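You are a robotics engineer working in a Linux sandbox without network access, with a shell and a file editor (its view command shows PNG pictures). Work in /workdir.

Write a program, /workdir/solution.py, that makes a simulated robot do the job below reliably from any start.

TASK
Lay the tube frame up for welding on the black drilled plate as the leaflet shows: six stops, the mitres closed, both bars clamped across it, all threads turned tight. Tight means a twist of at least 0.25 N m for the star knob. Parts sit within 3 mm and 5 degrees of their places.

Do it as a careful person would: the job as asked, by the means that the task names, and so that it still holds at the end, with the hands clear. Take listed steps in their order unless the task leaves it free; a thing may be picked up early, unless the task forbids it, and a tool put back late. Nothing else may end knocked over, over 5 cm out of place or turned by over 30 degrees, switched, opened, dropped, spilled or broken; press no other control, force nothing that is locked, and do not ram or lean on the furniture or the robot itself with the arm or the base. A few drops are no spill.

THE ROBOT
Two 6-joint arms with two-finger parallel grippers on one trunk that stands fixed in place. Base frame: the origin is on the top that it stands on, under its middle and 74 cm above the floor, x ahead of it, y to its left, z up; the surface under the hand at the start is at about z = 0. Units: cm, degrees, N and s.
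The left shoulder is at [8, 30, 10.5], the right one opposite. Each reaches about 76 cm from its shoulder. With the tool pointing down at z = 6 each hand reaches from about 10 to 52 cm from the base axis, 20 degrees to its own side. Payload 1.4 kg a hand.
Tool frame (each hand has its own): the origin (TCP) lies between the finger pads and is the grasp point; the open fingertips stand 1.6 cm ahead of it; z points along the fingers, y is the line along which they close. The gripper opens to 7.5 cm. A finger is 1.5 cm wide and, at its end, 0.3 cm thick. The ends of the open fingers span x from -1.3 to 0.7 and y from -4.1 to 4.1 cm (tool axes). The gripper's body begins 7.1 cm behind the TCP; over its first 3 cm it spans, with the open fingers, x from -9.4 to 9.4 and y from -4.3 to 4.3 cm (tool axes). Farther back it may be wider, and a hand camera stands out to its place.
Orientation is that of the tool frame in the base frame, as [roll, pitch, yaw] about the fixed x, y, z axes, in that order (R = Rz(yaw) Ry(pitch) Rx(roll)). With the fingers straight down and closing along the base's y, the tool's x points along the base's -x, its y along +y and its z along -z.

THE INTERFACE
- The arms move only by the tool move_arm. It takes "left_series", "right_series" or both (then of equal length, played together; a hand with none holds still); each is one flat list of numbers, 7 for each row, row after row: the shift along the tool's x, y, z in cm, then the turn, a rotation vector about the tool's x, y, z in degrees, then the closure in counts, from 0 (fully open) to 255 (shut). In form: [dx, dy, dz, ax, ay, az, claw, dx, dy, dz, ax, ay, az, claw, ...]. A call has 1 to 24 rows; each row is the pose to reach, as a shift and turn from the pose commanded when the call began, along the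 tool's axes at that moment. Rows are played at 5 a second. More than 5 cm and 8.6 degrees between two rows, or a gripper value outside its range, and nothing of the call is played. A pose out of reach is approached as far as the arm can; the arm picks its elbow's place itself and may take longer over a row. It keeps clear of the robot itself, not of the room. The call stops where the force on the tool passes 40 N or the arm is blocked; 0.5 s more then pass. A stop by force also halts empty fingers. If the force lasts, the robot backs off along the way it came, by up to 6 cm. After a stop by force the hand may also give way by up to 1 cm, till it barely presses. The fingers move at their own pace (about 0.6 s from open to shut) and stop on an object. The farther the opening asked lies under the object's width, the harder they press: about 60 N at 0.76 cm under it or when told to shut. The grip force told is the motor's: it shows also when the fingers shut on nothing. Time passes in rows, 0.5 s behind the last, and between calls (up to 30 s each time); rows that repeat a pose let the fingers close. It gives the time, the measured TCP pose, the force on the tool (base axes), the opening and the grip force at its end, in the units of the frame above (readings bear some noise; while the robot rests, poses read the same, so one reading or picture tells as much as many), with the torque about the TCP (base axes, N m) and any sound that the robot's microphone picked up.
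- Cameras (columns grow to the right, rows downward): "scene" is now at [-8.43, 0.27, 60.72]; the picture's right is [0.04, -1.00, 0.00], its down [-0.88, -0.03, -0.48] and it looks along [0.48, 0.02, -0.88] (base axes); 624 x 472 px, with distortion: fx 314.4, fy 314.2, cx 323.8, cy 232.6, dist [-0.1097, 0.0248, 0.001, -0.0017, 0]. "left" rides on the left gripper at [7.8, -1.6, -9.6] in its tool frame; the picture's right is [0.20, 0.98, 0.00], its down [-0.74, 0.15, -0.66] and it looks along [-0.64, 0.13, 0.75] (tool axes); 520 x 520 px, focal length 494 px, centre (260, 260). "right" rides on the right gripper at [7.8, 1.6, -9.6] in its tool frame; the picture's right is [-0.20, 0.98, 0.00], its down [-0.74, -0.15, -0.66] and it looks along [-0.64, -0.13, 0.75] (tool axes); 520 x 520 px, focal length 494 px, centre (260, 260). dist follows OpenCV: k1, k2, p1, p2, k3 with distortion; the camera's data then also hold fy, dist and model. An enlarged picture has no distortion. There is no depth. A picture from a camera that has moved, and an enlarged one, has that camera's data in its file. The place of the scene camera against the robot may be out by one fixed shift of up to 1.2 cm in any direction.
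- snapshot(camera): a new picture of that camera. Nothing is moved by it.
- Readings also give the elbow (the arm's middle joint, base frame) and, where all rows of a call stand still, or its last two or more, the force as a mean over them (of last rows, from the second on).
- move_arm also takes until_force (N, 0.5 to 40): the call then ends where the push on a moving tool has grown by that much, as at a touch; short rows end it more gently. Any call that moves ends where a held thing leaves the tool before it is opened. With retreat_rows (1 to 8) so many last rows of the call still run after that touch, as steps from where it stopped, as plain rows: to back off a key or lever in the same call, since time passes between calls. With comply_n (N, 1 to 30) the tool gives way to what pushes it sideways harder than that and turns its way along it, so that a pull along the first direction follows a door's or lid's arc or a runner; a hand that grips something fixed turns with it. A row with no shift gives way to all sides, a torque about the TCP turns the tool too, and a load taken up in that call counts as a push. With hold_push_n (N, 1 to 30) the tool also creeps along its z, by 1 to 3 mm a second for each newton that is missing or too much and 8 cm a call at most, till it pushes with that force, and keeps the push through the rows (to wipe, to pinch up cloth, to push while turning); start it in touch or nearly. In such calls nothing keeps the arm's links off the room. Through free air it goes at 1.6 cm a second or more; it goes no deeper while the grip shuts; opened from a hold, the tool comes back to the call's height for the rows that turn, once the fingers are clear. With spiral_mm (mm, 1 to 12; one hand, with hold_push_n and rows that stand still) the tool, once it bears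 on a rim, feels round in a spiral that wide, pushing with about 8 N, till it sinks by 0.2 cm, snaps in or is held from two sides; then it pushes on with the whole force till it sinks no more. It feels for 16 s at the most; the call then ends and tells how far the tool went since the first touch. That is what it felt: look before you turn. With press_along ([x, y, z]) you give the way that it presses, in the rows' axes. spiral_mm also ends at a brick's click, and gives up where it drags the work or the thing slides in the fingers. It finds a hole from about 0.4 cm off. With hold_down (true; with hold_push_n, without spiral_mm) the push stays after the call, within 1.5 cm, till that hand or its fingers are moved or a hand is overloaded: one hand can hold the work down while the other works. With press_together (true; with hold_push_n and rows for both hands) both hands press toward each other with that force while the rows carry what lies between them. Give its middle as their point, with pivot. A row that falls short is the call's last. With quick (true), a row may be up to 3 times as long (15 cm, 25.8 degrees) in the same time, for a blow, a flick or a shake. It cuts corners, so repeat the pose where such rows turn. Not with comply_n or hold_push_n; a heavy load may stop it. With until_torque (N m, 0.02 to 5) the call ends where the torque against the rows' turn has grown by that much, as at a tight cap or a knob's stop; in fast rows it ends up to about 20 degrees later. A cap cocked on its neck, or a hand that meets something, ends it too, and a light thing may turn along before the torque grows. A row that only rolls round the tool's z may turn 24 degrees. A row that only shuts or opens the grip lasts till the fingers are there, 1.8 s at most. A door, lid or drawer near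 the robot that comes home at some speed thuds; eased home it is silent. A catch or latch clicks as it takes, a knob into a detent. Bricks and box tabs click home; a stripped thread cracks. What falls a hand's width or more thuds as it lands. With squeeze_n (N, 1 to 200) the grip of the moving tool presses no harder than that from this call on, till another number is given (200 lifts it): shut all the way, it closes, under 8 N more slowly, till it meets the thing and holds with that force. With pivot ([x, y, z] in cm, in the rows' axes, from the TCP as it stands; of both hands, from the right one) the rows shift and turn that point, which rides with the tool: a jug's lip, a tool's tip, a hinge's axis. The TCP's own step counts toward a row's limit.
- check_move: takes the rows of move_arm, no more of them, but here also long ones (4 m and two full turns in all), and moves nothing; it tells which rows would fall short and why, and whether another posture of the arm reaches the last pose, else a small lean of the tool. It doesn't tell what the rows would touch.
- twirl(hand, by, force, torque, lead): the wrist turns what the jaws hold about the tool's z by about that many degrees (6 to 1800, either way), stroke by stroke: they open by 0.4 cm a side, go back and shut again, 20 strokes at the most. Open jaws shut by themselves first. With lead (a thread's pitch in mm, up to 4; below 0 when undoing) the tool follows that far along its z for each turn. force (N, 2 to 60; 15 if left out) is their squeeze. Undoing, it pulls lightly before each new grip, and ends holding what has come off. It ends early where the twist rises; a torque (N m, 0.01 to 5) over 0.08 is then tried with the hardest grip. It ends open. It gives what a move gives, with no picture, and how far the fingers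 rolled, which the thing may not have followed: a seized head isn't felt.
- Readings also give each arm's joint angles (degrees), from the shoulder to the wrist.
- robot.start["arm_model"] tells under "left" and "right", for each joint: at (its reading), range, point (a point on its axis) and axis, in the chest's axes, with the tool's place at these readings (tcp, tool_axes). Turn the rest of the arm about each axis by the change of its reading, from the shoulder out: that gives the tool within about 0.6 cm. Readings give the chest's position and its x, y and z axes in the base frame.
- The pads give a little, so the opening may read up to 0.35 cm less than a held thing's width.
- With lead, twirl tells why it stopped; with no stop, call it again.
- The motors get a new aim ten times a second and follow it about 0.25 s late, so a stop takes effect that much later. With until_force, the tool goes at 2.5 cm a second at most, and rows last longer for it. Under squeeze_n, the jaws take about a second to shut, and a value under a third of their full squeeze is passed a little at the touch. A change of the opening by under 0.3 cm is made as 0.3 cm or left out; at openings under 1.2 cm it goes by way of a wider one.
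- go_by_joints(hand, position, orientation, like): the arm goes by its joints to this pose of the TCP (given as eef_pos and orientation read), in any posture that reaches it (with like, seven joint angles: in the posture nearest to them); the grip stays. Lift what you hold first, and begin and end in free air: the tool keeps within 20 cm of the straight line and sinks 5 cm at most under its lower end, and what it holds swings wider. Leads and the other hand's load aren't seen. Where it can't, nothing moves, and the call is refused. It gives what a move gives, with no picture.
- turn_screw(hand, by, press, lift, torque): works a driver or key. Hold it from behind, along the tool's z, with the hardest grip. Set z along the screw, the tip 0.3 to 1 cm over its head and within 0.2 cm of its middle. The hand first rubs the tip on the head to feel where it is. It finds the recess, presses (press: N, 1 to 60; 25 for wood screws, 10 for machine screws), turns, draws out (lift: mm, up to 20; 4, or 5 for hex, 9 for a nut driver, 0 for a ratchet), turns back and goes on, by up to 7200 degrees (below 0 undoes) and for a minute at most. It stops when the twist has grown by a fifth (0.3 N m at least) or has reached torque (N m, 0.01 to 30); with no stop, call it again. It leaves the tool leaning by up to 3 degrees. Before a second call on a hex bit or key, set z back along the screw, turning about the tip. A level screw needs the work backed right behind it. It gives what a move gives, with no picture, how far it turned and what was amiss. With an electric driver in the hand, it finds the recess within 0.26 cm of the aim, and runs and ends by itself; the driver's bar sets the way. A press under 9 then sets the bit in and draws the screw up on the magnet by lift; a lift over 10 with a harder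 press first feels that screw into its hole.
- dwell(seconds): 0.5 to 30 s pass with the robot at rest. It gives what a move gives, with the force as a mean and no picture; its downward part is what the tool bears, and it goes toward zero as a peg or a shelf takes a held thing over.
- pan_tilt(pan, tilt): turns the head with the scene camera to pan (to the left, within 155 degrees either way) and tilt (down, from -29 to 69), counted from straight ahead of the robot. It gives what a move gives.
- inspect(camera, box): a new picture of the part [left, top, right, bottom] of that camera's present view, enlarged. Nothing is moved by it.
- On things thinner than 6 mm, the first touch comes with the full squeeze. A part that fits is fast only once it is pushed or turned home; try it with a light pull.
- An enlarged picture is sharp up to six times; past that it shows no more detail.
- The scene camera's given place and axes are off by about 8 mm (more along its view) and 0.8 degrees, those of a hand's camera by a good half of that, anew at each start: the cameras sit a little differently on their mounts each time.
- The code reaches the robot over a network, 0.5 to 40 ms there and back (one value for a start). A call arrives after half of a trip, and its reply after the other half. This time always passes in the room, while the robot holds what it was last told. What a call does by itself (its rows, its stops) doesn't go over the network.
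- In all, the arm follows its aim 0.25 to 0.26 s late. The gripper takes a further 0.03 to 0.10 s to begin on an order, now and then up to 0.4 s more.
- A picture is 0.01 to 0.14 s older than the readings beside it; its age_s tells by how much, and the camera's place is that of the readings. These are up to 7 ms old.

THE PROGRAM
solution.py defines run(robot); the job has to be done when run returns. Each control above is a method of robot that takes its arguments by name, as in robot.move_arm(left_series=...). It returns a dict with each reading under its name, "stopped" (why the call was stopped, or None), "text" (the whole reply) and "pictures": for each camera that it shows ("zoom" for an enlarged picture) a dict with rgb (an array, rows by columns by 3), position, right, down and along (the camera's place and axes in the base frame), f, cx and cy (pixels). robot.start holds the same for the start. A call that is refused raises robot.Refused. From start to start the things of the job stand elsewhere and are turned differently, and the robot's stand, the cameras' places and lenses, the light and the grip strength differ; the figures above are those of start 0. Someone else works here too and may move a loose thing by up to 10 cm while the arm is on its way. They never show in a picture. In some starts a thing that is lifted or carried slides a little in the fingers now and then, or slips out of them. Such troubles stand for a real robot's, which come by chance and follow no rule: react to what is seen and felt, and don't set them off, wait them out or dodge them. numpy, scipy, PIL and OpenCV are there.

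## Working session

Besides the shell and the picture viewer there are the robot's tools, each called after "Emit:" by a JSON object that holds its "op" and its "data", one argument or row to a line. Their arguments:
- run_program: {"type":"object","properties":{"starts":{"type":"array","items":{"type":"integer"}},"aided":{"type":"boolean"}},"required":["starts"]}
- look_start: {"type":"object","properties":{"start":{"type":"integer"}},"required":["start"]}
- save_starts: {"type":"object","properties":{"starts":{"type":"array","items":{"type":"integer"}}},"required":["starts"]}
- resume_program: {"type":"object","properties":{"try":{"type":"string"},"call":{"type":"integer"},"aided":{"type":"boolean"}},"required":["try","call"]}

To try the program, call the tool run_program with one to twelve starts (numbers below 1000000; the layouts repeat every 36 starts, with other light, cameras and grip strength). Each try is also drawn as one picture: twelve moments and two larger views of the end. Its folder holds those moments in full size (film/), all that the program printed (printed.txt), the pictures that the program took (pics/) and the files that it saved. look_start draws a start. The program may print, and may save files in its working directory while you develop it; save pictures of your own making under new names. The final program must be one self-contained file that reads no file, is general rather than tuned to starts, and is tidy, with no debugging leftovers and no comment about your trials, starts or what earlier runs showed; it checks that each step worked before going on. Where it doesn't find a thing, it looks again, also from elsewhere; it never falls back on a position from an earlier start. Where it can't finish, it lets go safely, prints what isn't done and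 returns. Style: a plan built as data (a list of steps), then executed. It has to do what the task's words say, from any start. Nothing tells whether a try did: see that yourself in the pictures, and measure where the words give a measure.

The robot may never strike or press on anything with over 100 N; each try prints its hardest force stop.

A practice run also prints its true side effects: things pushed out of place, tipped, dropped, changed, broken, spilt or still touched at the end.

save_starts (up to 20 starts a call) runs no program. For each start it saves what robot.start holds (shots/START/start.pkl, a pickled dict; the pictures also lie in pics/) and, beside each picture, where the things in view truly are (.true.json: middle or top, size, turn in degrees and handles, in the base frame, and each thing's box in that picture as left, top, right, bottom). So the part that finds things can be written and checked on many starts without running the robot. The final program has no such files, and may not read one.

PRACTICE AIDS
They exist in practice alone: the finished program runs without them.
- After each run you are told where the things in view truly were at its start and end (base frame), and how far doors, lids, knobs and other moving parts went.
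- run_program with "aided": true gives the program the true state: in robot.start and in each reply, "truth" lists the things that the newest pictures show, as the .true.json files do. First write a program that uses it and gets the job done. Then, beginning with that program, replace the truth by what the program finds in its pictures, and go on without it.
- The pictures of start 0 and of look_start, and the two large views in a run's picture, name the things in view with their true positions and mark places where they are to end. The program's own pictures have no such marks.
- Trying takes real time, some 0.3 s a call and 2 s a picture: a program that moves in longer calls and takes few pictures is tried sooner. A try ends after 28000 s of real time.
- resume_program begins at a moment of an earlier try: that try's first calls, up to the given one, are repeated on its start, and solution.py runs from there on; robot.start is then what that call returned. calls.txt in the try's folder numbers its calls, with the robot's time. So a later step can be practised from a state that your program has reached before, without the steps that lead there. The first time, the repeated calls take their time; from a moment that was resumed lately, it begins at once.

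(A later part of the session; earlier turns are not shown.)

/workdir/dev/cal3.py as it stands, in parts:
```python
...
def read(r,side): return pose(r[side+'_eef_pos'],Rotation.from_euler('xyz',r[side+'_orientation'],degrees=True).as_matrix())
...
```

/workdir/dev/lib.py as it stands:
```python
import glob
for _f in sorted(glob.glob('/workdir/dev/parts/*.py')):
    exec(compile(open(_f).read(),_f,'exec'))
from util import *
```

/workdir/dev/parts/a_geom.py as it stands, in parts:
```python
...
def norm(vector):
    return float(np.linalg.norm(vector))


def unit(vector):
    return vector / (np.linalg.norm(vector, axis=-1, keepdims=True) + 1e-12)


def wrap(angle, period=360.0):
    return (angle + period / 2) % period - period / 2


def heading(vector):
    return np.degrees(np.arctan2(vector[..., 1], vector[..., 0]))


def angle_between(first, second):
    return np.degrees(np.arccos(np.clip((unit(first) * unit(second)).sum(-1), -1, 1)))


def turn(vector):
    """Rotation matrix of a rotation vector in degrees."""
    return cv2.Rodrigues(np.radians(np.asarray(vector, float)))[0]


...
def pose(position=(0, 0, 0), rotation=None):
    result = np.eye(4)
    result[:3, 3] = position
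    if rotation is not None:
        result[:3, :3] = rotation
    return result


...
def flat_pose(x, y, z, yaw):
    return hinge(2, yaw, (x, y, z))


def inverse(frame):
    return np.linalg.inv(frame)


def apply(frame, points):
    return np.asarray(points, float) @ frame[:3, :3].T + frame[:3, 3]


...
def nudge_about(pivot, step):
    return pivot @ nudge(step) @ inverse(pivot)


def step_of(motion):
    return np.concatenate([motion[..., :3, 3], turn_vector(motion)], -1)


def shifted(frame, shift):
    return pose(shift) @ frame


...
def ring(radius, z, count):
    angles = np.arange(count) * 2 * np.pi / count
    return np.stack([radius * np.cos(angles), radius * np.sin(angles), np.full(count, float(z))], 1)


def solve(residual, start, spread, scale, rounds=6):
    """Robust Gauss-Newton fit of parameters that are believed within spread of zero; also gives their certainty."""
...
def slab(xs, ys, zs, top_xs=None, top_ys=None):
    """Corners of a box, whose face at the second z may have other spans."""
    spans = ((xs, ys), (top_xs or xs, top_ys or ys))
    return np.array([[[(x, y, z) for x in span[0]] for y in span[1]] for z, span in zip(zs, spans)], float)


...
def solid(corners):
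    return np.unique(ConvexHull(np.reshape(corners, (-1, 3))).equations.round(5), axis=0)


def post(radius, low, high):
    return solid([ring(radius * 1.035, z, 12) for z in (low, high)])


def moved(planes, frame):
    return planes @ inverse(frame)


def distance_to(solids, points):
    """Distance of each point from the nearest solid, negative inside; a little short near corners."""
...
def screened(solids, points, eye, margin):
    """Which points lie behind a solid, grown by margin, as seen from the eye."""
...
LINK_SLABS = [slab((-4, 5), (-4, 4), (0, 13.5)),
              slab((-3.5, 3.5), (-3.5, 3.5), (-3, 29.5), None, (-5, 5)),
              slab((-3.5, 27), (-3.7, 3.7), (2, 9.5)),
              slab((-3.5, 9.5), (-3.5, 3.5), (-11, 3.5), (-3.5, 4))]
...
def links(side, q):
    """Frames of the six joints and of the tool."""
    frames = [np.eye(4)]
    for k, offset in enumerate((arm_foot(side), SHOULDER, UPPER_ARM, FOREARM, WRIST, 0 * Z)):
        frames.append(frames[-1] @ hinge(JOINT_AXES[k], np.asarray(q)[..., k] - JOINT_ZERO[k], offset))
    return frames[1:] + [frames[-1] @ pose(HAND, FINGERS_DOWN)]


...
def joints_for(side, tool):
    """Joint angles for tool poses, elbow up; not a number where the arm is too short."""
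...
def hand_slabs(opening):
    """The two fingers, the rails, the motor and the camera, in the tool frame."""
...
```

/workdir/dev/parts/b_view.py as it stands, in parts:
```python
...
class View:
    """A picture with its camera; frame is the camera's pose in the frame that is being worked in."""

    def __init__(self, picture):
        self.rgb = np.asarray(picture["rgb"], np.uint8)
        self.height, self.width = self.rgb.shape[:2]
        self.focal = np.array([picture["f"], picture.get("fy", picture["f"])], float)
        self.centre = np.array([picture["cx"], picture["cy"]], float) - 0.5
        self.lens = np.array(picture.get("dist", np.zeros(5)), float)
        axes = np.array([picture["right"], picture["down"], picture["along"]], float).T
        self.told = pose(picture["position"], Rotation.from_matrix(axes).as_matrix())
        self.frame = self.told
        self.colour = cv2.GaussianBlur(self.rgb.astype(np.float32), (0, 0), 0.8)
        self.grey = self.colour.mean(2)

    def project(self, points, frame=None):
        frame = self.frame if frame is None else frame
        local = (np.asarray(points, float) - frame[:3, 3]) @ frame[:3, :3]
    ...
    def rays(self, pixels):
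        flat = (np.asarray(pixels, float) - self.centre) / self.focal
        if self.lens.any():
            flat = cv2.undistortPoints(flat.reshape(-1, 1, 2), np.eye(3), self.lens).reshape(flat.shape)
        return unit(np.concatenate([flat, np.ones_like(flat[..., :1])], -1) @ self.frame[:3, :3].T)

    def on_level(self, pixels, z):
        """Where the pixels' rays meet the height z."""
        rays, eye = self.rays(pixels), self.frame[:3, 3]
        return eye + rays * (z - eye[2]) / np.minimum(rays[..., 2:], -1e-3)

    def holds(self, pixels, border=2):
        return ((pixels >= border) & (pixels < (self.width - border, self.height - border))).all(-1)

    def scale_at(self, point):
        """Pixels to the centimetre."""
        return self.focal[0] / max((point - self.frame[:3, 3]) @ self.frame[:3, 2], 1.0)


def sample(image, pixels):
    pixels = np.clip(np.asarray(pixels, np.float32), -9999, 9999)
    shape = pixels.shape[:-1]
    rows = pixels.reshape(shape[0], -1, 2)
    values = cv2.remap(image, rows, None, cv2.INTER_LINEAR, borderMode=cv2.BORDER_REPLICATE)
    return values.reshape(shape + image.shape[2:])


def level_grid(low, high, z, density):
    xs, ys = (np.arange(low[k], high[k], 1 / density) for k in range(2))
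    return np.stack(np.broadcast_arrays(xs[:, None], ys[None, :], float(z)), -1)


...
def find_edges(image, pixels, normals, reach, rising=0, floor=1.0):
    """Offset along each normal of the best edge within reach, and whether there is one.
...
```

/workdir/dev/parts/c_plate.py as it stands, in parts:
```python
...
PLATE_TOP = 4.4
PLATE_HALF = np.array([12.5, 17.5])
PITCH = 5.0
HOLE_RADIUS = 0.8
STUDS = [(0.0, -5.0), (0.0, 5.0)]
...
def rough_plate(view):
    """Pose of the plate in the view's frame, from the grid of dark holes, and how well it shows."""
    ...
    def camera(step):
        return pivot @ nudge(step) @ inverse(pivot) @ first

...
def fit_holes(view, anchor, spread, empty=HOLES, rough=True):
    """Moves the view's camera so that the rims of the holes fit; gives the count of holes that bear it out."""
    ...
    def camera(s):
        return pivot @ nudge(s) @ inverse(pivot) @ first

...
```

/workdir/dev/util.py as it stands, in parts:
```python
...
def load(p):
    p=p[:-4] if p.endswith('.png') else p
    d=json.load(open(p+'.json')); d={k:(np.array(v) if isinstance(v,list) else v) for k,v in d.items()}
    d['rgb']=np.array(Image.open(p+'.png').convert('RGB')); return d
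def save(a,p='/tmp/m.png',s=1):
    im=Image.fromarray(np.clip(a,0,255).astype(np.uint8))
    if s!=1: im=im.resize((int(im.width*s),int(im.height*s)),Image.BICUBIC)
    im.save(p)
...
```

```bash
cd /workdir/dev; python3 - <<'E'
v=open('parts/b_view.py').read()
v=v.replace('''        self.grey = self.colour.mean(2)
''','''        self.grey = self.colour.mean(2)
        self.shade = np.log(self.colour + 25)
        self.screens = []
''')
v=v.replace('''    """A picture with its camera; frame is the camera's pose in the frame that is being worked in."""''','''    """A picture; frame is its camera's pose in the frame worked in, screens are solids that may hide things."""''')
v=v.replace('''    def scale_at(''','''    def shows(self, points, border=3):
        ahead = (points - self.frame[:3, 3]) @ self.frame[:3, 2] > 2
        return ahead & self.holds(self.project(points), border) & ~screened(self.screens, points, self.frame[:3, 3], 0.15)

    def table_colour(self):
        colours = self.colour[::6, ::6].reshape(-1, 3) + 3
        red, green, blue = np.log(colours).T
        tan = (red - blue > 0.25) & (red - green < 0.3) & (red > 3.7)
        return np.median(colours[tan], 0) if tan.mean() > 0.03 else np.array([150.0, 130.0, 97.0])

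    def scale_at(''')
v=v.replace('''def sample(image, pixels):''','''def stitch(wide, tiles, zoom):
    """One large picture, along the wide picture's axes, from enlarged ones of the same camera."""
    focal, low = wide.focal[0] * zoom, np.array([-1.25, -0.85])
    size = tuple(int(2 * focal * -edge) for edge in low)
    canvas = np.full(size[::-1] + (3,), 255, np.uint8)
    lens = np.array([[focal, 0, -low[0] * focal], [0, focal, -low[1] * focal], [0, 0, 1]])
    for tile in tiles:
        own = np.array([[tile.focal[0], 0, tile.centre[0]], [0, tile.focal[1], tile.centre[1]], [0, 0, 1]])
        warp = lens @ wide.told[:3, :3].T @ tile.told[:3, :3] @ np.linalg.inv(own)
        inside = cv2.warpPerspective(np.full(tile.rgb.shape[:2], 255, np.uint8), warp, size) == 255
        canvas[inside] = cv2.warpPerspective(tile.rgb, warp, size)[inside]
    right, down, along, position = wide.told[:3].T
    return View(dict(rgb=canvas, f=focal, cx=lens[0, 2] + 0.5, cy=lens[1, 2] + 0.5,
                     right=right, down=down, along=along, position=position))


def ramp(values, low, high):
    return np.clip((values - low) / (high - low), 0, 1)


def sample(image, pixels):''')
open('parts/b_view.py','w').write(v)
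E
cat > survlib.py <<'E'
from lib import *
def surveys():
    out={}
    for f in sorted(glob.glob('/workdir/runs/01[01]_*/survey.pkl')):
        s=int(f.split('start')[1].split('/')[0]); d=pickle.load(open(f,'rb')); views=[]
        truth={}
        for e in d:
            for t in e['truth']: truth[t['name'],tuple(np.round(t['centre']))]=t
        P,sc=rough_plate(View(d[1]['wide'])); base=inverse(P); fix=None
        for e in d[::-1]:
            w=View(e['wide']); m=stitch(w,[View(t) for t in e['tiles']],3)
            if fix is None:
                m.frame=base@m.told; n=fit_holes(m,np.array([0,0,PLATE_TOP]),np.array([1,1,1.,1.2,1.2,1.2])); fix=m.frame@inverse(m.told)
            m.frame=fix@m.told; m.q={k:joints_for(k,T) for k,T in e['read'].items()}
            views.append(m)
        out[s]=(base,fix,views,list(truth.values()),n)
    return out
if __name__=='__main__':
    S=surveys(); pickle.dump({s:(b,f,[v.__dict__|dict(colour=0,grey=0,shade=0) for v in vs],t,n) for s,(b,f,vs,t,n) in S.items()},open('/tmp/surv.pkl','wb'))
    ims=[]
    for s,(base,fix,views,truth,n) in S.items():
        print(s,n,views[0].misfit,step_of(fix@inverse(base)),inverse(base)[:3,3],views[0].table_colour())
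        v=views[0]; g=level_grid((-40,-70),(42,70),0,5)[::-1,::-1]; ims.append(sample(v.rgb,v.project(g)))
    save(tile(ims,2))
E
python3 survlib.py
```

```text
13 33 0.04475180878853348 [-0.995  0.527  1.15  -0.276  0.147 -0.225] [ 34.667 -28.333   0.   ] [127.073 114.774  95.452]
0 33 0.06977816956432539 [-0.448 -0.093  0.534  0.81  -0.32  -0.388] [28.667  5.333  0.   ] [175.213 153.083 121.138]
14 33 0.07094953972600963 [-0.142  0.128  0.318  0.589  0.147  0.045] [35.     1.333  0.   ] [162.329 144.821 116.505]
15 33 0.06632970327879045 [ 0.32   0.139 -0.59   0.783 -0.044 -0.207] [34. 21.  0.] [137.289 124.37  102.825]
17 33 0.05687677577487418 [-1.527  0.547  1.949  0.235 -0.982  0.594] [ 32.333 -19.667   0.   ] [164.992 147.56  118.187]
9 33 0.056715850929327585 [ 0.253  0.004 -0.085 -0.143 -0.32  -0.255] [34.667 -8.     0.   ] [161.36  139.233 111.036]
```

View /tmp/m.png

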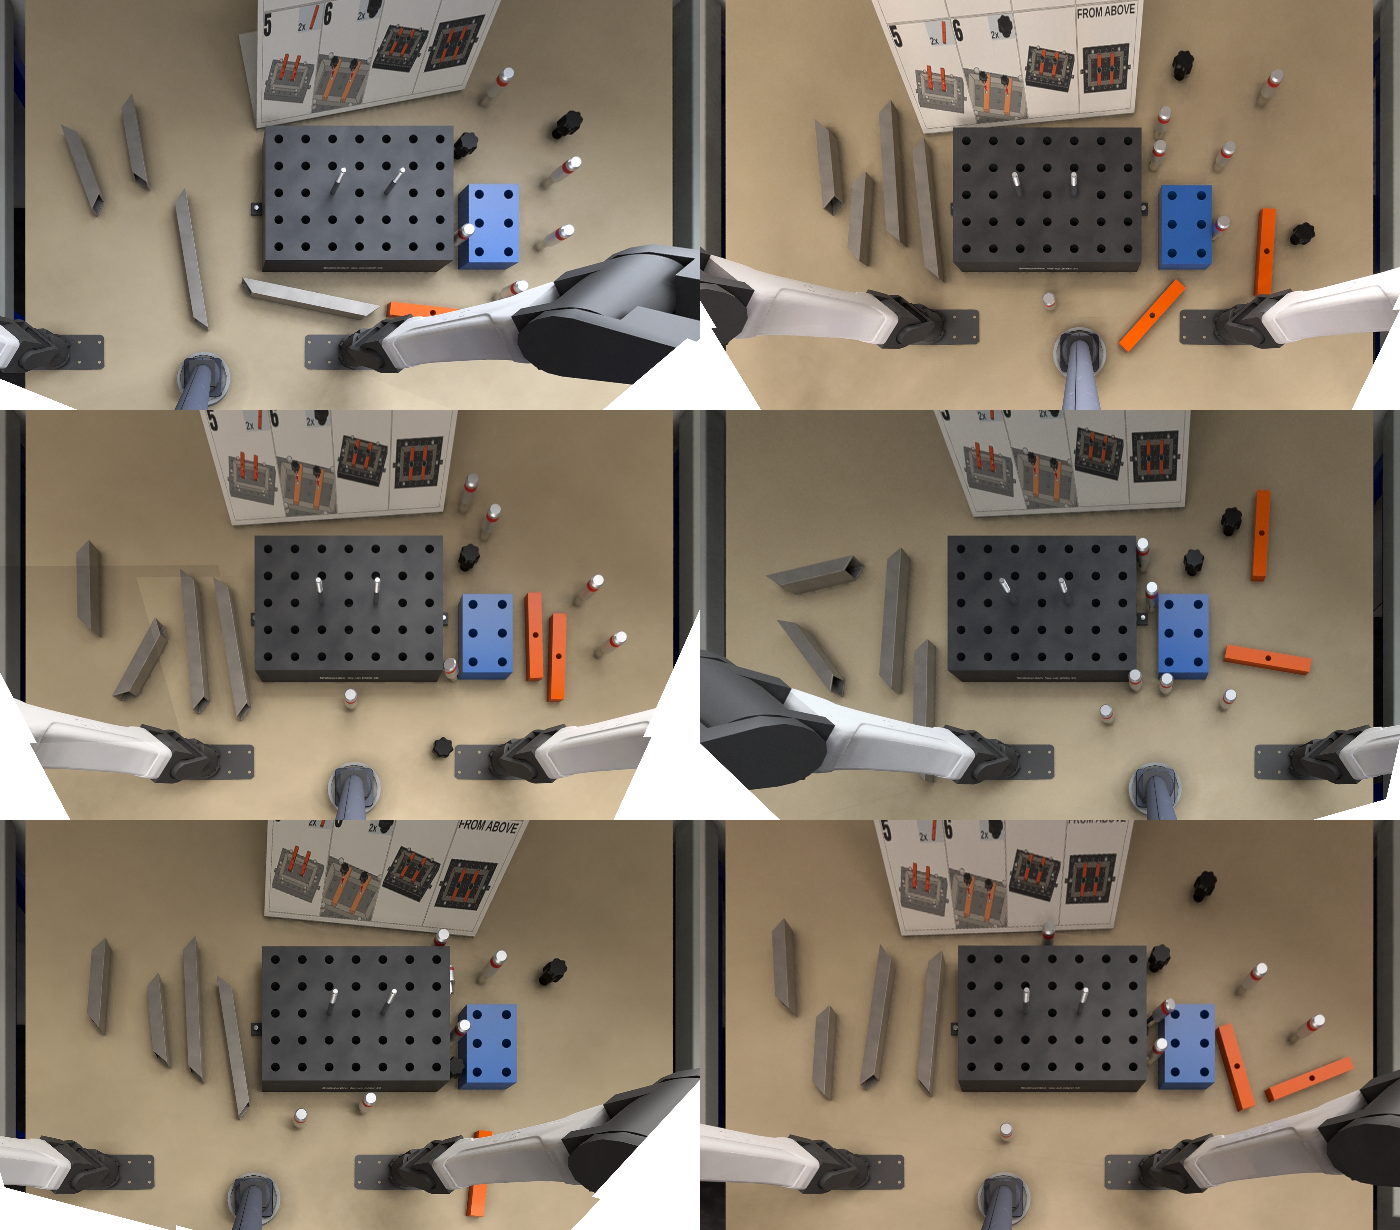

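```bash
cd /workdir/dev; cat > parts/d_shapes.py <<'E'


# ---------------------------------------------------------------- the parts
# A part's frame has its origin under its middle; tubes and bars run along x, a tube's long side faces -y.


class Kind:
    """A shape made of outlines stacked along z, with the colour that gives it away."""

    def __init__(self, name, outlines, tiers, mass, likeness, coloured, marked=(), spacing=0.35):
        self.name, self.mass, self.likeness = name, mass, likeness
        outlines = np.array(outlines, float)
        self.size = np.ptp(outlines, axis=(0, 1))
        self.middle = Z * self.size[2] / 2
        self.oblong = self.size[0] > 2 * self.size[1]
        self.tiers = [solid(outlines[first:last + 1]) for first, last in tiers]
        following = np.roll(outlines, -1, 1)
        faces = unit(np.cross(following[:-1] - outlines[:-1], outlines[1:] - outlines[:-1]))
        faces = np.concatenate([[0 * faces[0] - Z], faces, [0 * faces[0] + Z]])
        edges, paint = [], []
        for level, corner in np.ndindex(outlines.shape[:2]):
            start = outlines[level, corner]
            lines = [(following[level, corner], faces[level, corner], faces[level + 1, corner], level in marked)]
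            if level + 1 < len(outlines):
                lines.append((outlines[level + 1, corner], faces[level + 1, corner - 1], faces[level + 1, corner], False))
            for end, one, other, always in lines:
                count = max(1, round(norm(end - start) / spacing))
                edges += [[*start + (end - start) * (k + 0.5) / count, *unit(end - start), *one, *other, always]
                          for k in range(count)]
            if level + 1 in coloured:
                other = outlines[level + 1, corner] if level + 1 < len(outlines) else start * (0.95, 0, 1)
                along = following[level, corner] - start
                count = max(1, round(norm(along) / (2 * spacing)))
                paint += [[*(start + other) / 2 + along * (k + 0.5) / count, *faces[level + 1, corner]] for k in range(count)]
        self.edges, self.paint = np.array(edges), np.array(paint)
        self.skin = self.edges[np.unique((self.edges[:, :3] / 0.7).round(), axis=0, return_index=True)[1], :3]

    def outline(self, eye):
        """Points and directions of the edges that show from the eye, in the part's frame."""
        sight = unit(eye - self.edges[:, :3])
        one, other = ((sight * self.edges[:, k:k + 3]).sum(1) for k in (6, 9))
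        shown = (one * other < 0) | (self.edges[:, 12] > 0) & (np.maximum(one, other) > 0.05)
        edges = self.edges[shown & (np.abs((sight * self.edges[:, 3:6]).sum(1)) < 0.97)]
        edges = edges[~screened(self.tiers, edges[:, :3], eye, -0.08)]
        return edges[:, :3], edges[:, 3:6]

    def painted(self, eye):
        """Points of the telling colour that face the eye."""
        return self.paint[(unit(eye - self.paint[:, :3]) * self.paint[:, 3:]).sum(1) > 0.15, :3]


def tints(colours, table):
    """Logarithms of red over green, green over blue and brightness, each against the table's."""
    red, green, blue = np.moveaxis(np.log((colours + 4) / (table + 4)), -1, 0)
    return red - green, green - blue, (red + green + blue) / 3


def red_likeness(colours, table):
    warm, yellow, _ = tints(colours, table)
    return ramp(warm, 0.15, 0.55) * ramp(yellow - 0.4 * warm, 0.1, -0.1)


def orange_likeness(colours, table):
    warm, yellow, _ = tints(colours, table)
    return ramp(warm, 0.1, 0.25) * ramp(yellow - 0.1 * warm, -0.2, -0.05)


def black_likeness(colours, table):
    warm, yellow, light = tints(colours, table)
    return ramp(light, -0.4, -0.9) * ramp(np.abs(warm + yellow + 0.3), 0.7, 0.45)


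def steel_likeness(colours, table):
    warm, yellow, light = tints(colours, table)
    return ramp(warm + yellow, -0.05, -0.15) * ramp(warm + yellow, -0.6, -0.45) * ramp(light, -0.75, -0.5)


def blue_likeness(colours, table):
    warm, yellow, _ = tints(colours, table)
    return ramp(warm + yellow, -0.55, -0.75)


def tube_outlines(length):
    half = length / 2
    return [[(-half, -1.25, z), (half, -1.25, z), (half - 2.5, 1.25, z), (2.5 - half, 1.25, z)] for z in (0, 2.5)]


def knob_outlines():
    lobes = np.cos(7 * np.arange(56) * 2 * np.pi / 56)[:, None]
    return [ring(radius, z, 56) * (1 + depth * lobes * (1, 1, 0))
            for radius, depth, z in ((1.05, 0, 0), (1.05, 0, 1.5), (1.84, 0.085, 1.55), (1.84, 0.085, 2.75), (1.6, 0.085, 3))]


PIN_PROFILE = ((0.66, 0), (0.78, 0.12), (0.78, 2.38), (1.2, 2.4), (1.2, 4.2), (1.2, 4.8), (1.2, 5.15), (0.95, 5.4))
PIN = Kind("stop pin", [ring(radius, z, 28) for radius, z in PIN_PROFILE], ((0, 2), (3, 7)), 0.14,
           red_likeness, coloured=(5,), marked=(4, 5, 7))
LONG_TUBE = Kind("long tube", tube_outlines(27.4), ((0, 1),), 0.28, steel_likeness, (2,), (1,), 0.5)
SHORT_TUBE = Kind("short tube", tube_outlines(17.4), ((0, 1),), 0.17, steel_likeness, (2,), (1,), 0.5)
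BAR = Kind("clamp bar", [[(-8.4, -1.3, z), (8.4, -1.3, z), (8.4, 1.3, z), (-8.4, 1.3, z)] for z in (0, 1.4)],
           ((0, 1),), 0.2, orange_likeness, (2,), (1,), 0.5)
KNOB = Kind("star knob", knob_outlines(), ((0, 1), (2, 4)), 0.03, black_likeness, coloured=(5,))
BAR_HOLE = ring(0.55, 1.4, 24)
BAR.edges = np.vstack([BAR.edges, np.hstack([BAR_HOLE, unit(np.cross(Z, BAR_HOLE)), np.tile([*Z, *Z, 1], (24, 1))])])
KIT = {PIN: 6, LONG_TUBE: 2, SHORT_TUBE: 2, BAR: 2, KNOB: 2}


@dataclass(eq=False)
class Part:
    kind: Kind
    frame: np.ndarray
    support: float = 0.0
    colour: float = 0.0
    seen: float = 0.0

    @property
    def middle(self):
        return apply(self.frame, self.kind.middle)

    @property
    def solids(self):
        return [moved(tier, self.frame) for tier in self.kind.tiers]

    @property
    def tilt(self):
        return angle_between(self.frame[:3, 2], Z)

    @property
    def merit(self):
        return self.support * min(1.0, self.colour + 0.2) * self.seen ** 0.3


def visible_edges(part, view):
    """Edge points that the view should show (in the part's frame), their pixels and normals, and their share of all."""
    points, directions = part.kind.outline(apply(inverse(part.frame), view.frame[:3, 3]))
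    shown = view.shows(apply(part.frame, points))
    pixels, ahead = (view.project(apply(part.frame, points[shown] + step * directions[shown])) for step in (0, 0.01))
    return points[shown], pixels, unit(ahead - pixels)[:, ::-1] * (1, -1), shown.mean()


def visible_paint(part, view):
    points = apply(part.frame, part.kind.painted(apply(inverse(part.frame), view.frame[:3, 3])))
    return view.project(points[view.shows(points)])


def judge(part, views):
    """Notes how much of the part is in view, and how well its edges and its colour bear it out."""
    hits, colours, shares = [], [], []
    for view in views:
        _, pixels, normals, share = visible_edges(part, view)
        shares.append(share)
        if len(pixels) > 8:
            offset, found = find_edges(view.shade, pixels, normals, 2.0 + view.scale_at(part.middle) / 20, 0, 0.01)
            hits += list(found & (np.abs(offset) < 0.6 + view.scale_at(part.middle) / 30))
            paint = visible_paint(part, view)
            colours += list(part.kind.likeness(sample(view.colour, paint), view.table)) if len(paint) else []
    part.support, part.colour, part.seen = np.mean(hits or 0), np.mean(colours or 0), max(shares)
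    return part


def slide_part(part, view, window, normal=Z):
    """The part shifted, by up to window and square to normal, to where its edges and colour show best."""
    _, pixels, normals, _ = visible_edges(part, view)
    paint = visible_paint(part, view)
    if len(pixels) < 10:
        return part
    scale = view.scale_at(part.middle)
    stride = max(1.0, scale / 12)
    steps = np.arange(-math.ceil(window * scale / stride), math.ceil(window * scale / stride) + 1) * stride
    shifts = np.stack(np.meshgrid(steps, steps), -1).reshape(-1, 2)
    keep = np.linspace(0, len(pixels) - 1, min(len(pixels), 70)).astype(int)
    spots, across = pixels[keep, None] + shifts, normals[keep, None] * stride * 0.8
    change = np.abs(sample(view.shade, spots + across) - sample(view.shade, spots - across)).max(2)
    score = (change / (change + 0.1)).mean(0) - 0.03 * (shifts ** 2).sum(1) / steps[-1] ** 2
    if len(paint):
        score += 0.4 * part.kind.likeness(sample(view.colour, paint[::len(paint) // 16 + 1, None] + shifts), view.table).mean(0)
    top = apply(part.frame, Z * part.kind.size[2] * 0.8)
    eye, ray = view.frame[:3, 3], view.rays(view.project(top) + shifts[score.argmax()])
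    return Part(part.kind, shifted(part.frame, eye + ray * ((top - eye) @ normal) / (ray @ normal) - top))


def fit_part(part, views, spread, pivot=None, reaches=(0.3, 0.15, 0.08)):
    """The part moved so that its edges fit; spread tells how far it may shift and turn in the pivot's axes."""
    pivot = pose(part.frame[:3, 3]) if pivot is None else pivot
    step = np.zeros(6)
    for reach in reaches:
        trial, found = Part(part.kind, nudge_about(pivot, step) @ part.frame), []
        for view in views:
            points, pixels, normals, _ = visible_edges(trial, view)
            if len(points) > 8:
                offset, good = find_edges(view.shade, pixels, normals, max(2.0, reach * view.scale_at(trial.middle)), 0, 0.01)
                found.append((view, points[good], (pixels + normals * offset[:, None])[good], normals[good]))
        if not found:
            break

        def residual(value):
            frame = nudge_about(pivot, value) @ part.frame
            return np.concatenate([((view.project(apply(frame, points)) - target) * normals).sum(1)
                                   for view, points, target, normals in found])

        step, _ = solve(residual, step, spread, 0.3 + 4 * reach, 3)
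    return judge(Part(part.kind, nudge_about(pivot, step) @ part.frame), views)
E
python3 - <<'E'
v=open('/workdir/dev/parts/b_view.py').read()
v=v.replace('''        self.screens = []
''','''        self.table = self.table_colour()
        self.screens = []
''')
open('/workdir/dev/parts/b_view.py','w').write(v)
E
cat >> util.py <<'E'
def overlay(part,v,size=260,half=None,draw=True,g=0.8):
    import lib
    s=v.scale_at(part.middle); h=half or max(part.kind.size)*0.62+0.3; z=size/(2*h*s); c=v.project(part.middle)
    M=np.array([[z,0,size/2-z*c[0]],[0,z,size/2-z*c[1]]]); im=cv2.warpAffine(v.rgb,M,(size,size),flags=cv2.INTER_CUBIC); im=(255*(im/255)**g).astype(np.uint8)
    if draw:
        _,px,n,_=lib.visible_edges(part,v)
        for p in px*z+M[:,2]: cv2.circle(im,(int(p[0]*16),int(p[1]*16)),10,(0,255,0),-1,cv2.LINE_AA,4)
        cv2.putText(im,f'{part.support:.2f} {part.colour:.2f} {part.seen:.2f}',(3,14),0,0.45,(255,255,0),1)
    return im
E
cat > /tmp/t1.py <<'E'
import sys,time; sys.path.insert(0,'/workdir/dev')
from lib import *
ims=[]
K={'stop pin':PIN,'star knob':KNOB}
for run in ('3','10','15'):
    d=pickle.load(open(f'/workdir/runs/005_start{run}/calib.pkl','rb'))
    n=0
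    for pic,t in d['scene'][2:]:
        v=View(pic)
        if t['name'] in K and not t['tilt']:
            k=K[t['name']]
            if k is PIN:
                n+=1
                if n not in(2,5): continue
            t0=time.time()
            best=max((fit_part(slide_part(Part(k,flat_pose(*t['centre'][:2],0,yaw)),v,2.0),[v],[.5,.5,.01,.01,.01,15]) for yaw in ((0,17,34) if k is KNOB else (0,))),key=lambda p:p.merit)
            print(t['name'],best.frame[:3,3]-np.r_[t['centre'][:2],0],wrap(heading(best.frame[:,0])-t['yaw'],360/7).round(1),round(time.time()-t0,2))
            ims.append(overlay(best,v,400))
save(tile(ims,4))
E
python3 /tmp/t1.py
```

```text
stop pin [ 1.174 -0.745 -0.001] 23.1 0.03
stop pin [ 1.492 -0.945 -0.001] -16.7 0.02
star knob [ 1.095 -0.783  0.   ] 15.1 0.06
star knob [ 1.321 -0.771 -0.002] 11.9 0.07
stop pin [0.424 1.278 0.   ] 16.5 0.03
stop pin [ 0.387  1.252 -0.   ] -18.3 0.02
star knob [ 0.089  1.337 -0.001] 16.9 0.06
star knob [ 0.357  1.225 -0.003] 12.6 0.05
stop pin [-0.048 -0.053  0.001] -6.8 0.02
stop pin [-0.314 -0.227 -0.   ] -4.4 0.02
star knob [ 0.022 -0.214  0.001] 13.5 0.06
star knob [ 0.262 -0.258  0.002] 14.0 0.06
```

View /tmp/m.png

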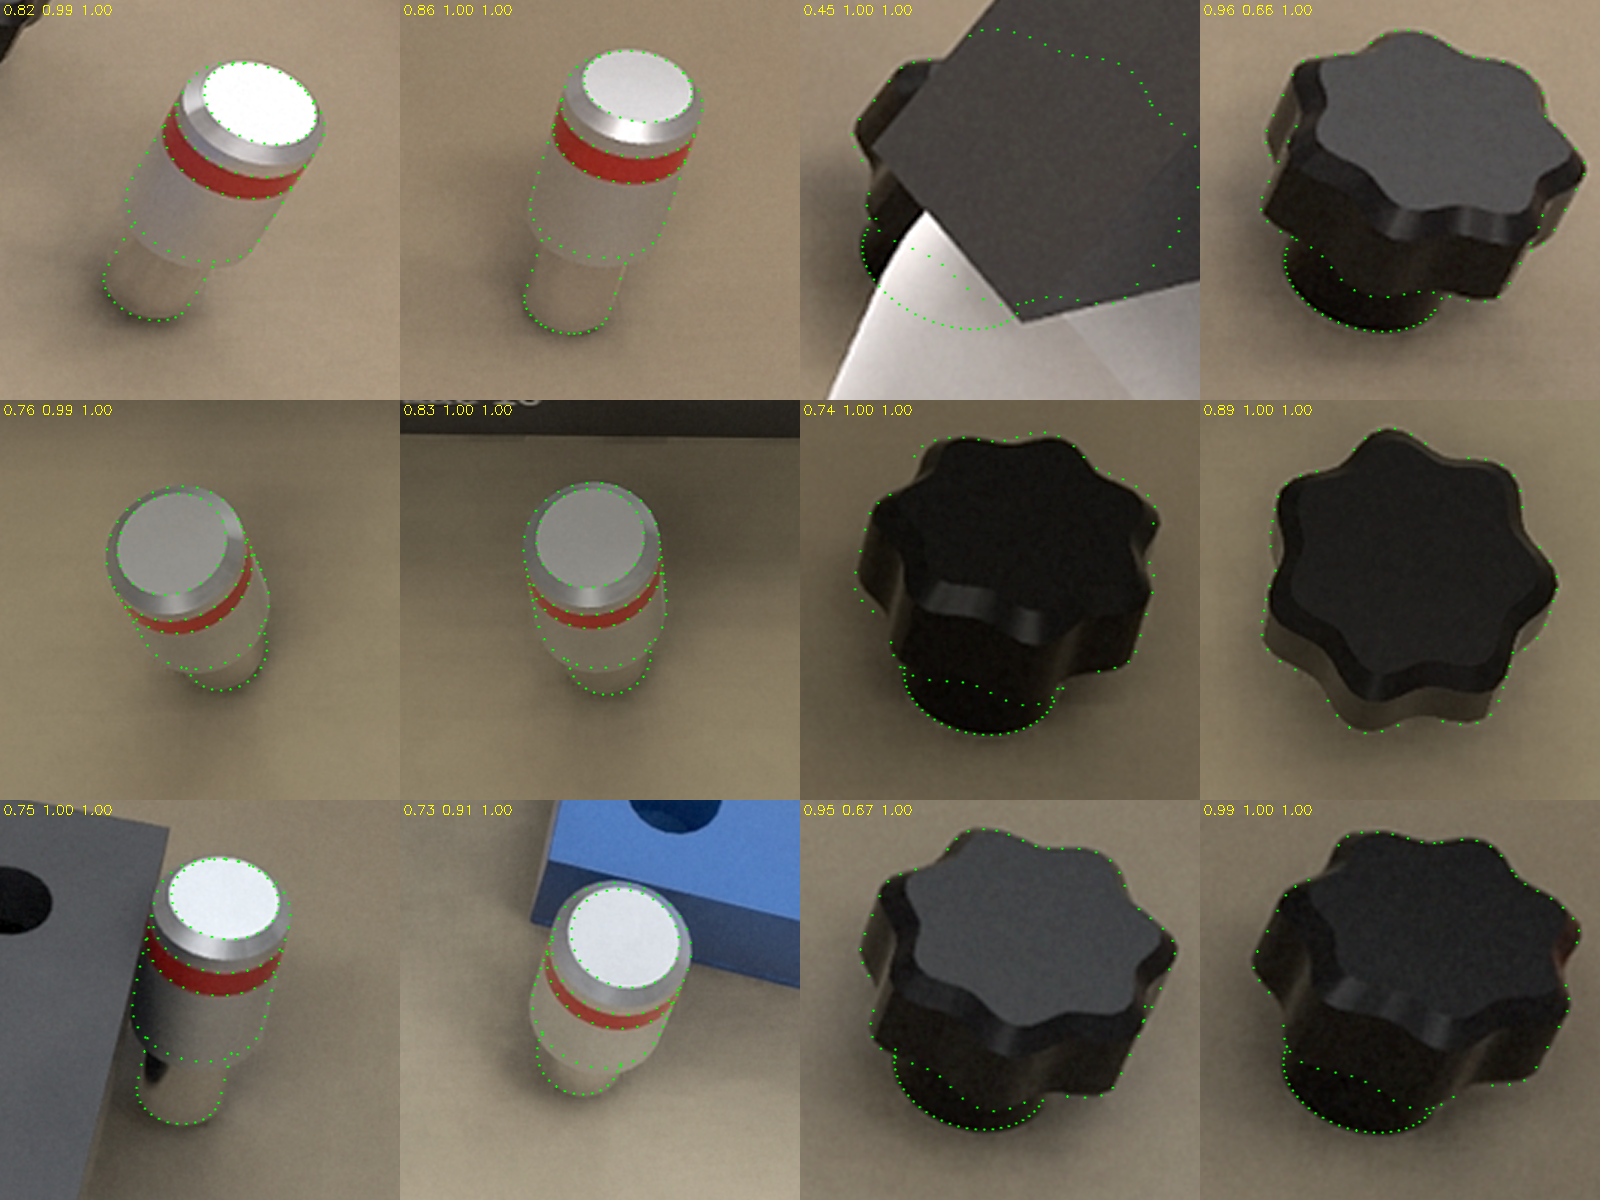

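```bash
cd /workdir/dev; python3 - <<'E'
s=open('parts/d_shapes.py').read()
s=s.replace("(0.78, 2.38), (1.2, 2.4)","(0.78, 2.18), (1.2, 2.2)")
s=s.replace('''    seen: float = 0.0

''','''    seen: float = 0.0
    ends: float = 1.0

''')
s=s.replace("* self.seen ** 0.3","* self.seen ** 0.2 * (0.5 + 0.5 * self.ends)")
a=s.index("def judge("); b=s.index("def slide_part(")
s=s[:a]+'''def judge(part, views):
    """Notes how much of the part is in view, and how well its edges, its ends and its colour bear it out."""
    hits, places, colours, shares = [], [], [], []
    for view in views:
        points, pixels, normals, share = visible_edges(part, view)
        shares.append(share)
        if len(pixels) > 8:
            scale = view.scale_at(part.middle)
            offset, found = find_edges(view.shade, pixels, normals, 2.0 + scale / 20, 0, 0.012)
            hits += list(found & (np.abs(offset) < 0.6 + scale / 30))
            places += list(np.where(np.abs(points[:, 1]) < 1.2, points[:, 0], 0))
            paint = visible_paint(part, view)
            colours += list(part.kind.likeness(sample(view.colour, paint), view.table)) if len(paint) else []
    part.support, part.colour, part.seen = np.mean(hits or 0), np.mean(colours or 0), max(shares)
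    if part.kind.oblong:
        ends = [np.array(hits)[sign * np.array(places) > 3] for sign in (-1, 1)]
        part.ends = np.mean([end.mean() if len(end) > 3 else 0.5 for end in ends])
    return part


'''+s[b:]
open('parts/d_shapes.py','w').write(s)
E
cat > parts/e_find.py <<'E'


# ---------------------------------------------------------------- finding things

ZONE_LOW, ZONE_HIGH = np.array([-42.0, -63.0]), np.array([40.0, 63.0])
LEAFLET_HALF = 21.3
LEAFLET_RISE = np.array([10.3, 0.0, 26.4])


def peaks_of(score, floor, apart, most):
    """Cells of the highest scores over floor, some way apart."""
    top = (score > floor) & (score >= cv2.dilate(score, np.ones((2 * apart + 1,) * 2, np.uint8)))
    cells = np.argwhere(top)
    return cells[np.argsort(-score[top])[:most]]


def level_likeness(view, likeness, z, density, low=ZONE_LOW, high=ZONE_HIGH):
    """How well the colour matches over a grid at height z; nothing where the view doesn't reach."""
    grid = level_grid(low, high, z, density)
    score = likeness(sample(view.colour, view.project(grid)), view.table)
    score[score > 0] *= view.shows(grid[score > 0])
    return grid, score.astype(np.float32)


def on_plate(points, margin=0.0):
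    return (np.abs(np.asarray(points)[..., :2]) < PLATE_HALF + margin).all(-1)


def flat_guesses(kind, view, level):
    """Poses where a patch of the kind's size and colour lies at that level."""
    density, low, high = (2.5, ZONE_LOW, ZONE_HIGH) if level == 0 else (2.5, -PLATE_HALF - 8, PLATE_HALF + 8)
    grid, colour = level_likeness(view, kind.likeness, level + kind.size[2], density, low, high)
    along, across = kind.size[0] / 2 - 0.4, kind.size[1] / 2 - 0.3
    cells = level_grid((-along - 3,) * 2, (along + 3.01,) * 2, 0, density)
    cells -= cells[len(cells) // 2, len(cells) // 2]
    best, turned = np.zeros_like(colour), np.zeros_like(colour)
    for yaw in np.arange(0, 180, 3.0) if kind.oblong else [0.0]:
        local = np.abs(cells @ turn(Z * yaw))
        outside = np.maximum(local[..., 0] - along, local[..., 1] - across)
        inner, outer = outside < 0, (outside > 0.7) & (outside < 1.6)
        score = cv2.filter2D(colour, -1, (inner / inner.sum() - 0.6 * outer / outer.sum()).astype(np.float32))
        turned[score > best] = yaw
        best = np.maximum(best, score)
    spins = (0, 17, 34) if kind is KNOB else (0,) if kind is BAR else (0, 180)
    return [[flat_pose(*grid[tuple(cell)][:2], level, turned[tuple(cell)] + spin) for spin in spins]
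            for cell in peaks_of(best, 0.25, 3, 14) if on_plate(grid[tuple(cell)]) == (level > 0)]


def red_spots(view):
    """Pixels of the red patches that could be a pin's ring."""
    red = cv2.GaussianBlur(red_likeness(view.colour, view.table).astype(np.float32), (0, 0), 1.0)
    _, _, stats, middles = cv2.connectedComponentsWithStats(cv2.dilate((red > 0.25).astype(np.uint8), np.ones((3, 3))))
    middles, areas = middles[1:], stats[1:, cv2.CC_STAT_AREA]
    points = view.on_level(middles, 4.5)
    scales = np.array([view.scale_at(point) for point in points])
    inside = ((points[:, :2] > ZONE_LOW) & (points[:, :2] < ZONE_HIGH)).all(1)
    return middles[inside & (areas > 0.12 * scales ** 2) & (areas < 7 * scales ** 2) & view.shows(points)]


def pin_at(pixel, view, views):
    """The pin, standing, leaning or lying, that best explains a red patch."""
    levels = [0.0] + [PLATE_TOP, PLATE_TOP - PIN_SHANK] * bool(on_plate(view.on_level(pixel, PLATE_TOP + 2), 2))

    def attempt(level, tilt, toward):
        rotation = turn(Z * toward) @ turn(Y * tilt)
        foot = level + (1.2 if tilt == 90 else 0.7 * math.sin(math.radians(tilt)))
        band = view.on_level(pixel, foot + 4.5 * rotation[2, 2])
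        part = slide_part(Part(PIN, pose(band - 4.5 * rotation[:, 2], rotation)), view, 1.5)
        swing = (0.1, 0.1, 0.1) if tilt == 0 else (0.1, 0.1, 12) if tilt == 90 else (12, 12, 0.1)
        return fit_part(part, views, (0.5, 0.5, 0.05, *swing), pose(part.middle) if tilt == 90 else None)

    best = max((attempt(level, 0, 0) for level in levels), key=lambda part: part.merit)
    if best.support < 0.75:
        others = [attempt(level, tilt, toward) for level in levels[:2] for tilt, count in ((20, 8), (45, 8), (90, 18))
                  for toward in np.arange(count) * 360 / count]
        best = max([best] + others, key=lambda part: part.merit - 0.07 * (part.tilt > 3))
    return best


def overlap(first, second):
    """Whether two parts would take up the same room."""
    core = apply(first.frame, first.kind.middle + np.outer(np.linspace(-0.3, 0.3, 7), first.kind.size * (1, 0, 0)))
    return distance_to(second.solids, core).min() < 0.3


def find_parts(views, kinds, known=()):
    """Parts of these kinds that the views show besides the known ones, the surest first."""
    found = []
    for view in views:
        for kind in kinds:
            if kind is PIN:
                taken = [view.project(apply(part.frame, 4.5 * Z)) for part in [*known, *found] if part.kind is PIN]
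                found += [pin_at(pixel, view, views) for pixel in red_spots(view)
                          if all(norm(pixel - other) > 1.5 * view.scale_at(view.on_level(pixel, 4.5)) for other in taken)]
                continue
            for frames in flat_guesses(kind, view, 0.0) + flat_guesses(kind, view, PLATE_TOP):
                if not any(overlap(Part(kind, frames[0]), part) for part in known):
                    found += [fit_part(slide_part(Part(kind, frame), view, 1.6), views, (0.5, 0.5, 0.03, 0.1, 0.1, 12),
                                       reaches=(0.45, 0.3, 0.15, 0.08)) for frame in frames]
    kept = []
    for part in sorted(found, key=lambda part: -part.merit):
        if part.merit > 0.3 and not any(overlap(part, other) or overlap(other, part) for other in [*known, *kept]):
            kept.append(part)
    return kept


def find_leaflet(views):
    """Solid of the leaflet's stand, from where its lower corners part from the table."""
    rise = unit(LEAFLET_RISE)
    border = [(Y * y, -rise) for y in np.linspace(-20, 20, 15)]
    border += [(Y * sign * LEAFLET_HALF + rise * up, Y * sign) for sign in (-1, 1) for up in np.linspace(0.7, 9, 8)]
    inner, outer = (np.array([point + way * step for point, way in border]) for step in (-0.4, 0.4))
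    places = level_grid((12, -16), (28, 16), 0, 2.5).reshape(-1, 1, 3)
    best = (-1.0, None)
    for yaw in np.arange(-24, 24.1, 1.5):
        score = 0
        for view in views:
            paper, beside = (steel_likeness(sample(view.colour, view.project(places + points @ turn(Z * -yaw))), view.table)
                             for points in (inner, outer))
            score = score + (paper * (1 - beside)).mean(1)
        if score.max() > best[0]:
            best = (score.max(), flat_pose(*places[score.argmax(), 0], yaw))
    stand = slab((-0.3, 19.5), (-LEAFLET_HALF - 0.3, LEAFLET_HALF + 0.3), (0, 27), (LEAFLET_RISE[0] - 0.3, 19.5))
    return moved(solid(stand), best[1]), best


def find_block(views):
    """Solid of the blue block, or None where it doesn't show."""
    spots = []
    for view in views:
        grid, blue = level_likeness(view, blue_likeness, BLOCK_TOP, 4.0)
        count, labels, stats, _ = cv2.connectedComponentsWithStats((blue > 0.5).astype(np.uint8))
        sizes = stats[:, cv2.CC_STAT_AREA] * (np.arange(count) > 0)
        spots += list(grid[labels == sizes.argmax()][:, :2]) if sizes.max() > 400 else []
    if not spots:
        return None
    corners = cv2.boxPoints(cv2.minAreaRect(np.array(spots, np.float32)))
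    return solid([(*corner, z) for corner in corners for z in (0, BLOCK_TOP)]), corners


def plate_solids():
    return [solid(slab((-12.5, 12.5), (-17.5, 17.5), (0, PLATE_TOP))), solid(slab((-1.6, 1.6), (-20, 20), (0, 1.0))),
            *(moved(post(0.5, PLATE_TOP, STUD_TOP), pose((*stud, 0))) for stud in STUDS)]


def arm_solids(side, base, q, opening, hand_only=False):
    frames = [base @ frame for frame in links(side, q)]
    pieces = [(frames[-1], corners) for corners in hand_slabs(opening)]
    pieces = pieces[:4] if hand_only else pieces + list(zip(frames, LINK_SLABS))
    return [moved(solid(corners), frame) for frame, corners in pieces]
E
sed -i 's/^PITCH = 5.0/STUD_TOP = 9.4\nBLOCK_TOP = 3.0\nPITCH = 5.0/' parts/c_plate.py; sed -i 's/^PIN_PROFILE = /PIN_SHANK = 2.2\nPIN_PROFILE = /' parts/d_shapes.py
cat > survlib.py <<'E'
from lib import *
def surveys():
    out={}
    for s,(b,f,vs,t,n) in pickle.load(open('/tmp/surv.pkl','rb')).items():
        views=[]
        for d in vs:
            r,dn,a,p=d['told'][:3].T
            v=View(dict(rgb=d['rgb'],f=d['focal'][0],cx=d['centre'][0]+.5,cy=d['centre'][1]+.5,right=r,down=dn,along=a,position=p)); v.frame=d['frame']; v.q=d['q']; views.append(v)
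        yield s,b,f,views,t
E
cat > /tmp/t1.py <<'E'
import sys,time; sys.path.insert(0,'/workdir/dev')
from survlib import *
import lib
ims=[]
for s,base,fix,views,truth in surveys():
    lf,(sc,F)=find_leaflet(views); bl,c=find_block(views)
    t=[x for x in truth if 'leaflet' in x['name']]
    print(s,round(sc,2),F[:2,3],heading(F[:,0]).round(1),[(apply(inverse(F)@base,x['centre']),x['yaw'],x['size']) for x in t],c.round(1).tolist())
    v=views[0]; im=v.rgb.copy()
    pts=apply(F,[(0,-LEAFLET_HALF,0),(0,LEAFLET_HALF,0),LEAFLET_RISE+Y*LEAFLET_HALF,LEAFLET_RISE-Y*LEAFLET_HALF])
    u=v.project(pts); cv2.polylines(im,[u.round().astype(int)],True,(255,0,0),1)
    cv2.polylines(im,[v.project(np.c_[c,[3]*4]).round().astype(int)],True,(255,255,0),1)
    m=u.mean(0).astype(int); ims.append(im[max(0,m[1]-230):m[1]+470,m[0]-330:m[0]+420])
save(tile(ims,3),s=0.85)
E
python3 /tmp/t1.py
```

```text
13 1.33 [19.6 -1.2] 10.5 [] [[-13.199999809265137, -30.799999237060547], [2.5, -30.799999237060547], [2.5, -19.5], [-13.199999809265137, -19.5]]
0 1.64 [17.6  4. ] 6.0 [(array([ 9.755,  0.651, 13.3  ]), -84.0, [42.0, 19.3, 26.5])] [[-13.5, -31.799999237060547], [2.700000047683716, -32.29999923706055], [3.0, -21.799999237060547], [-13.100000381469727, -21.200000762939453]]
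14 1.64 [20.4  2.4] 3.0 [(array([ 8.502, -0.179, 13.3  ]), -86.0, [42.0, 19.3, 26.5])] [[-13.5, -31.0], [2.5, -31.0], [2.5, -20.799999237060547], [-13.5, -20.799999237060547]]
15 1.72 [21.6 -6. ] 3.0 [(array([ 9.608, -0.103, 13.3  ]), -87.0, [42.0, 19.3, 26.5])] [[-13.199999809265137, -31.0], [2.5, -31.0], [2.5, -21.0], [-13.199999809265137, -21.0]]
17 1.52 [20.8 -4. ] -4.5 [(array([11.143,  0.743, 13.3  ]), -96.0, [42.0, 19.3, 26.5])] [[-13.199999809265137, -31.0], [2.5, -31.0], [2.5, -20.0], [-13.199999809265137, -20.0]]
9 1.71 [19.6  8.4] 1.5 [(array([ 8.912, -0.934, 13.3  ]), -88.0, [42.0, 19.3, 26.5])] [[-13.199999809265137, -31.0], [2.5, -31.0], [2.5, -20.5], [-13.199999809265137, -20.5]]
```

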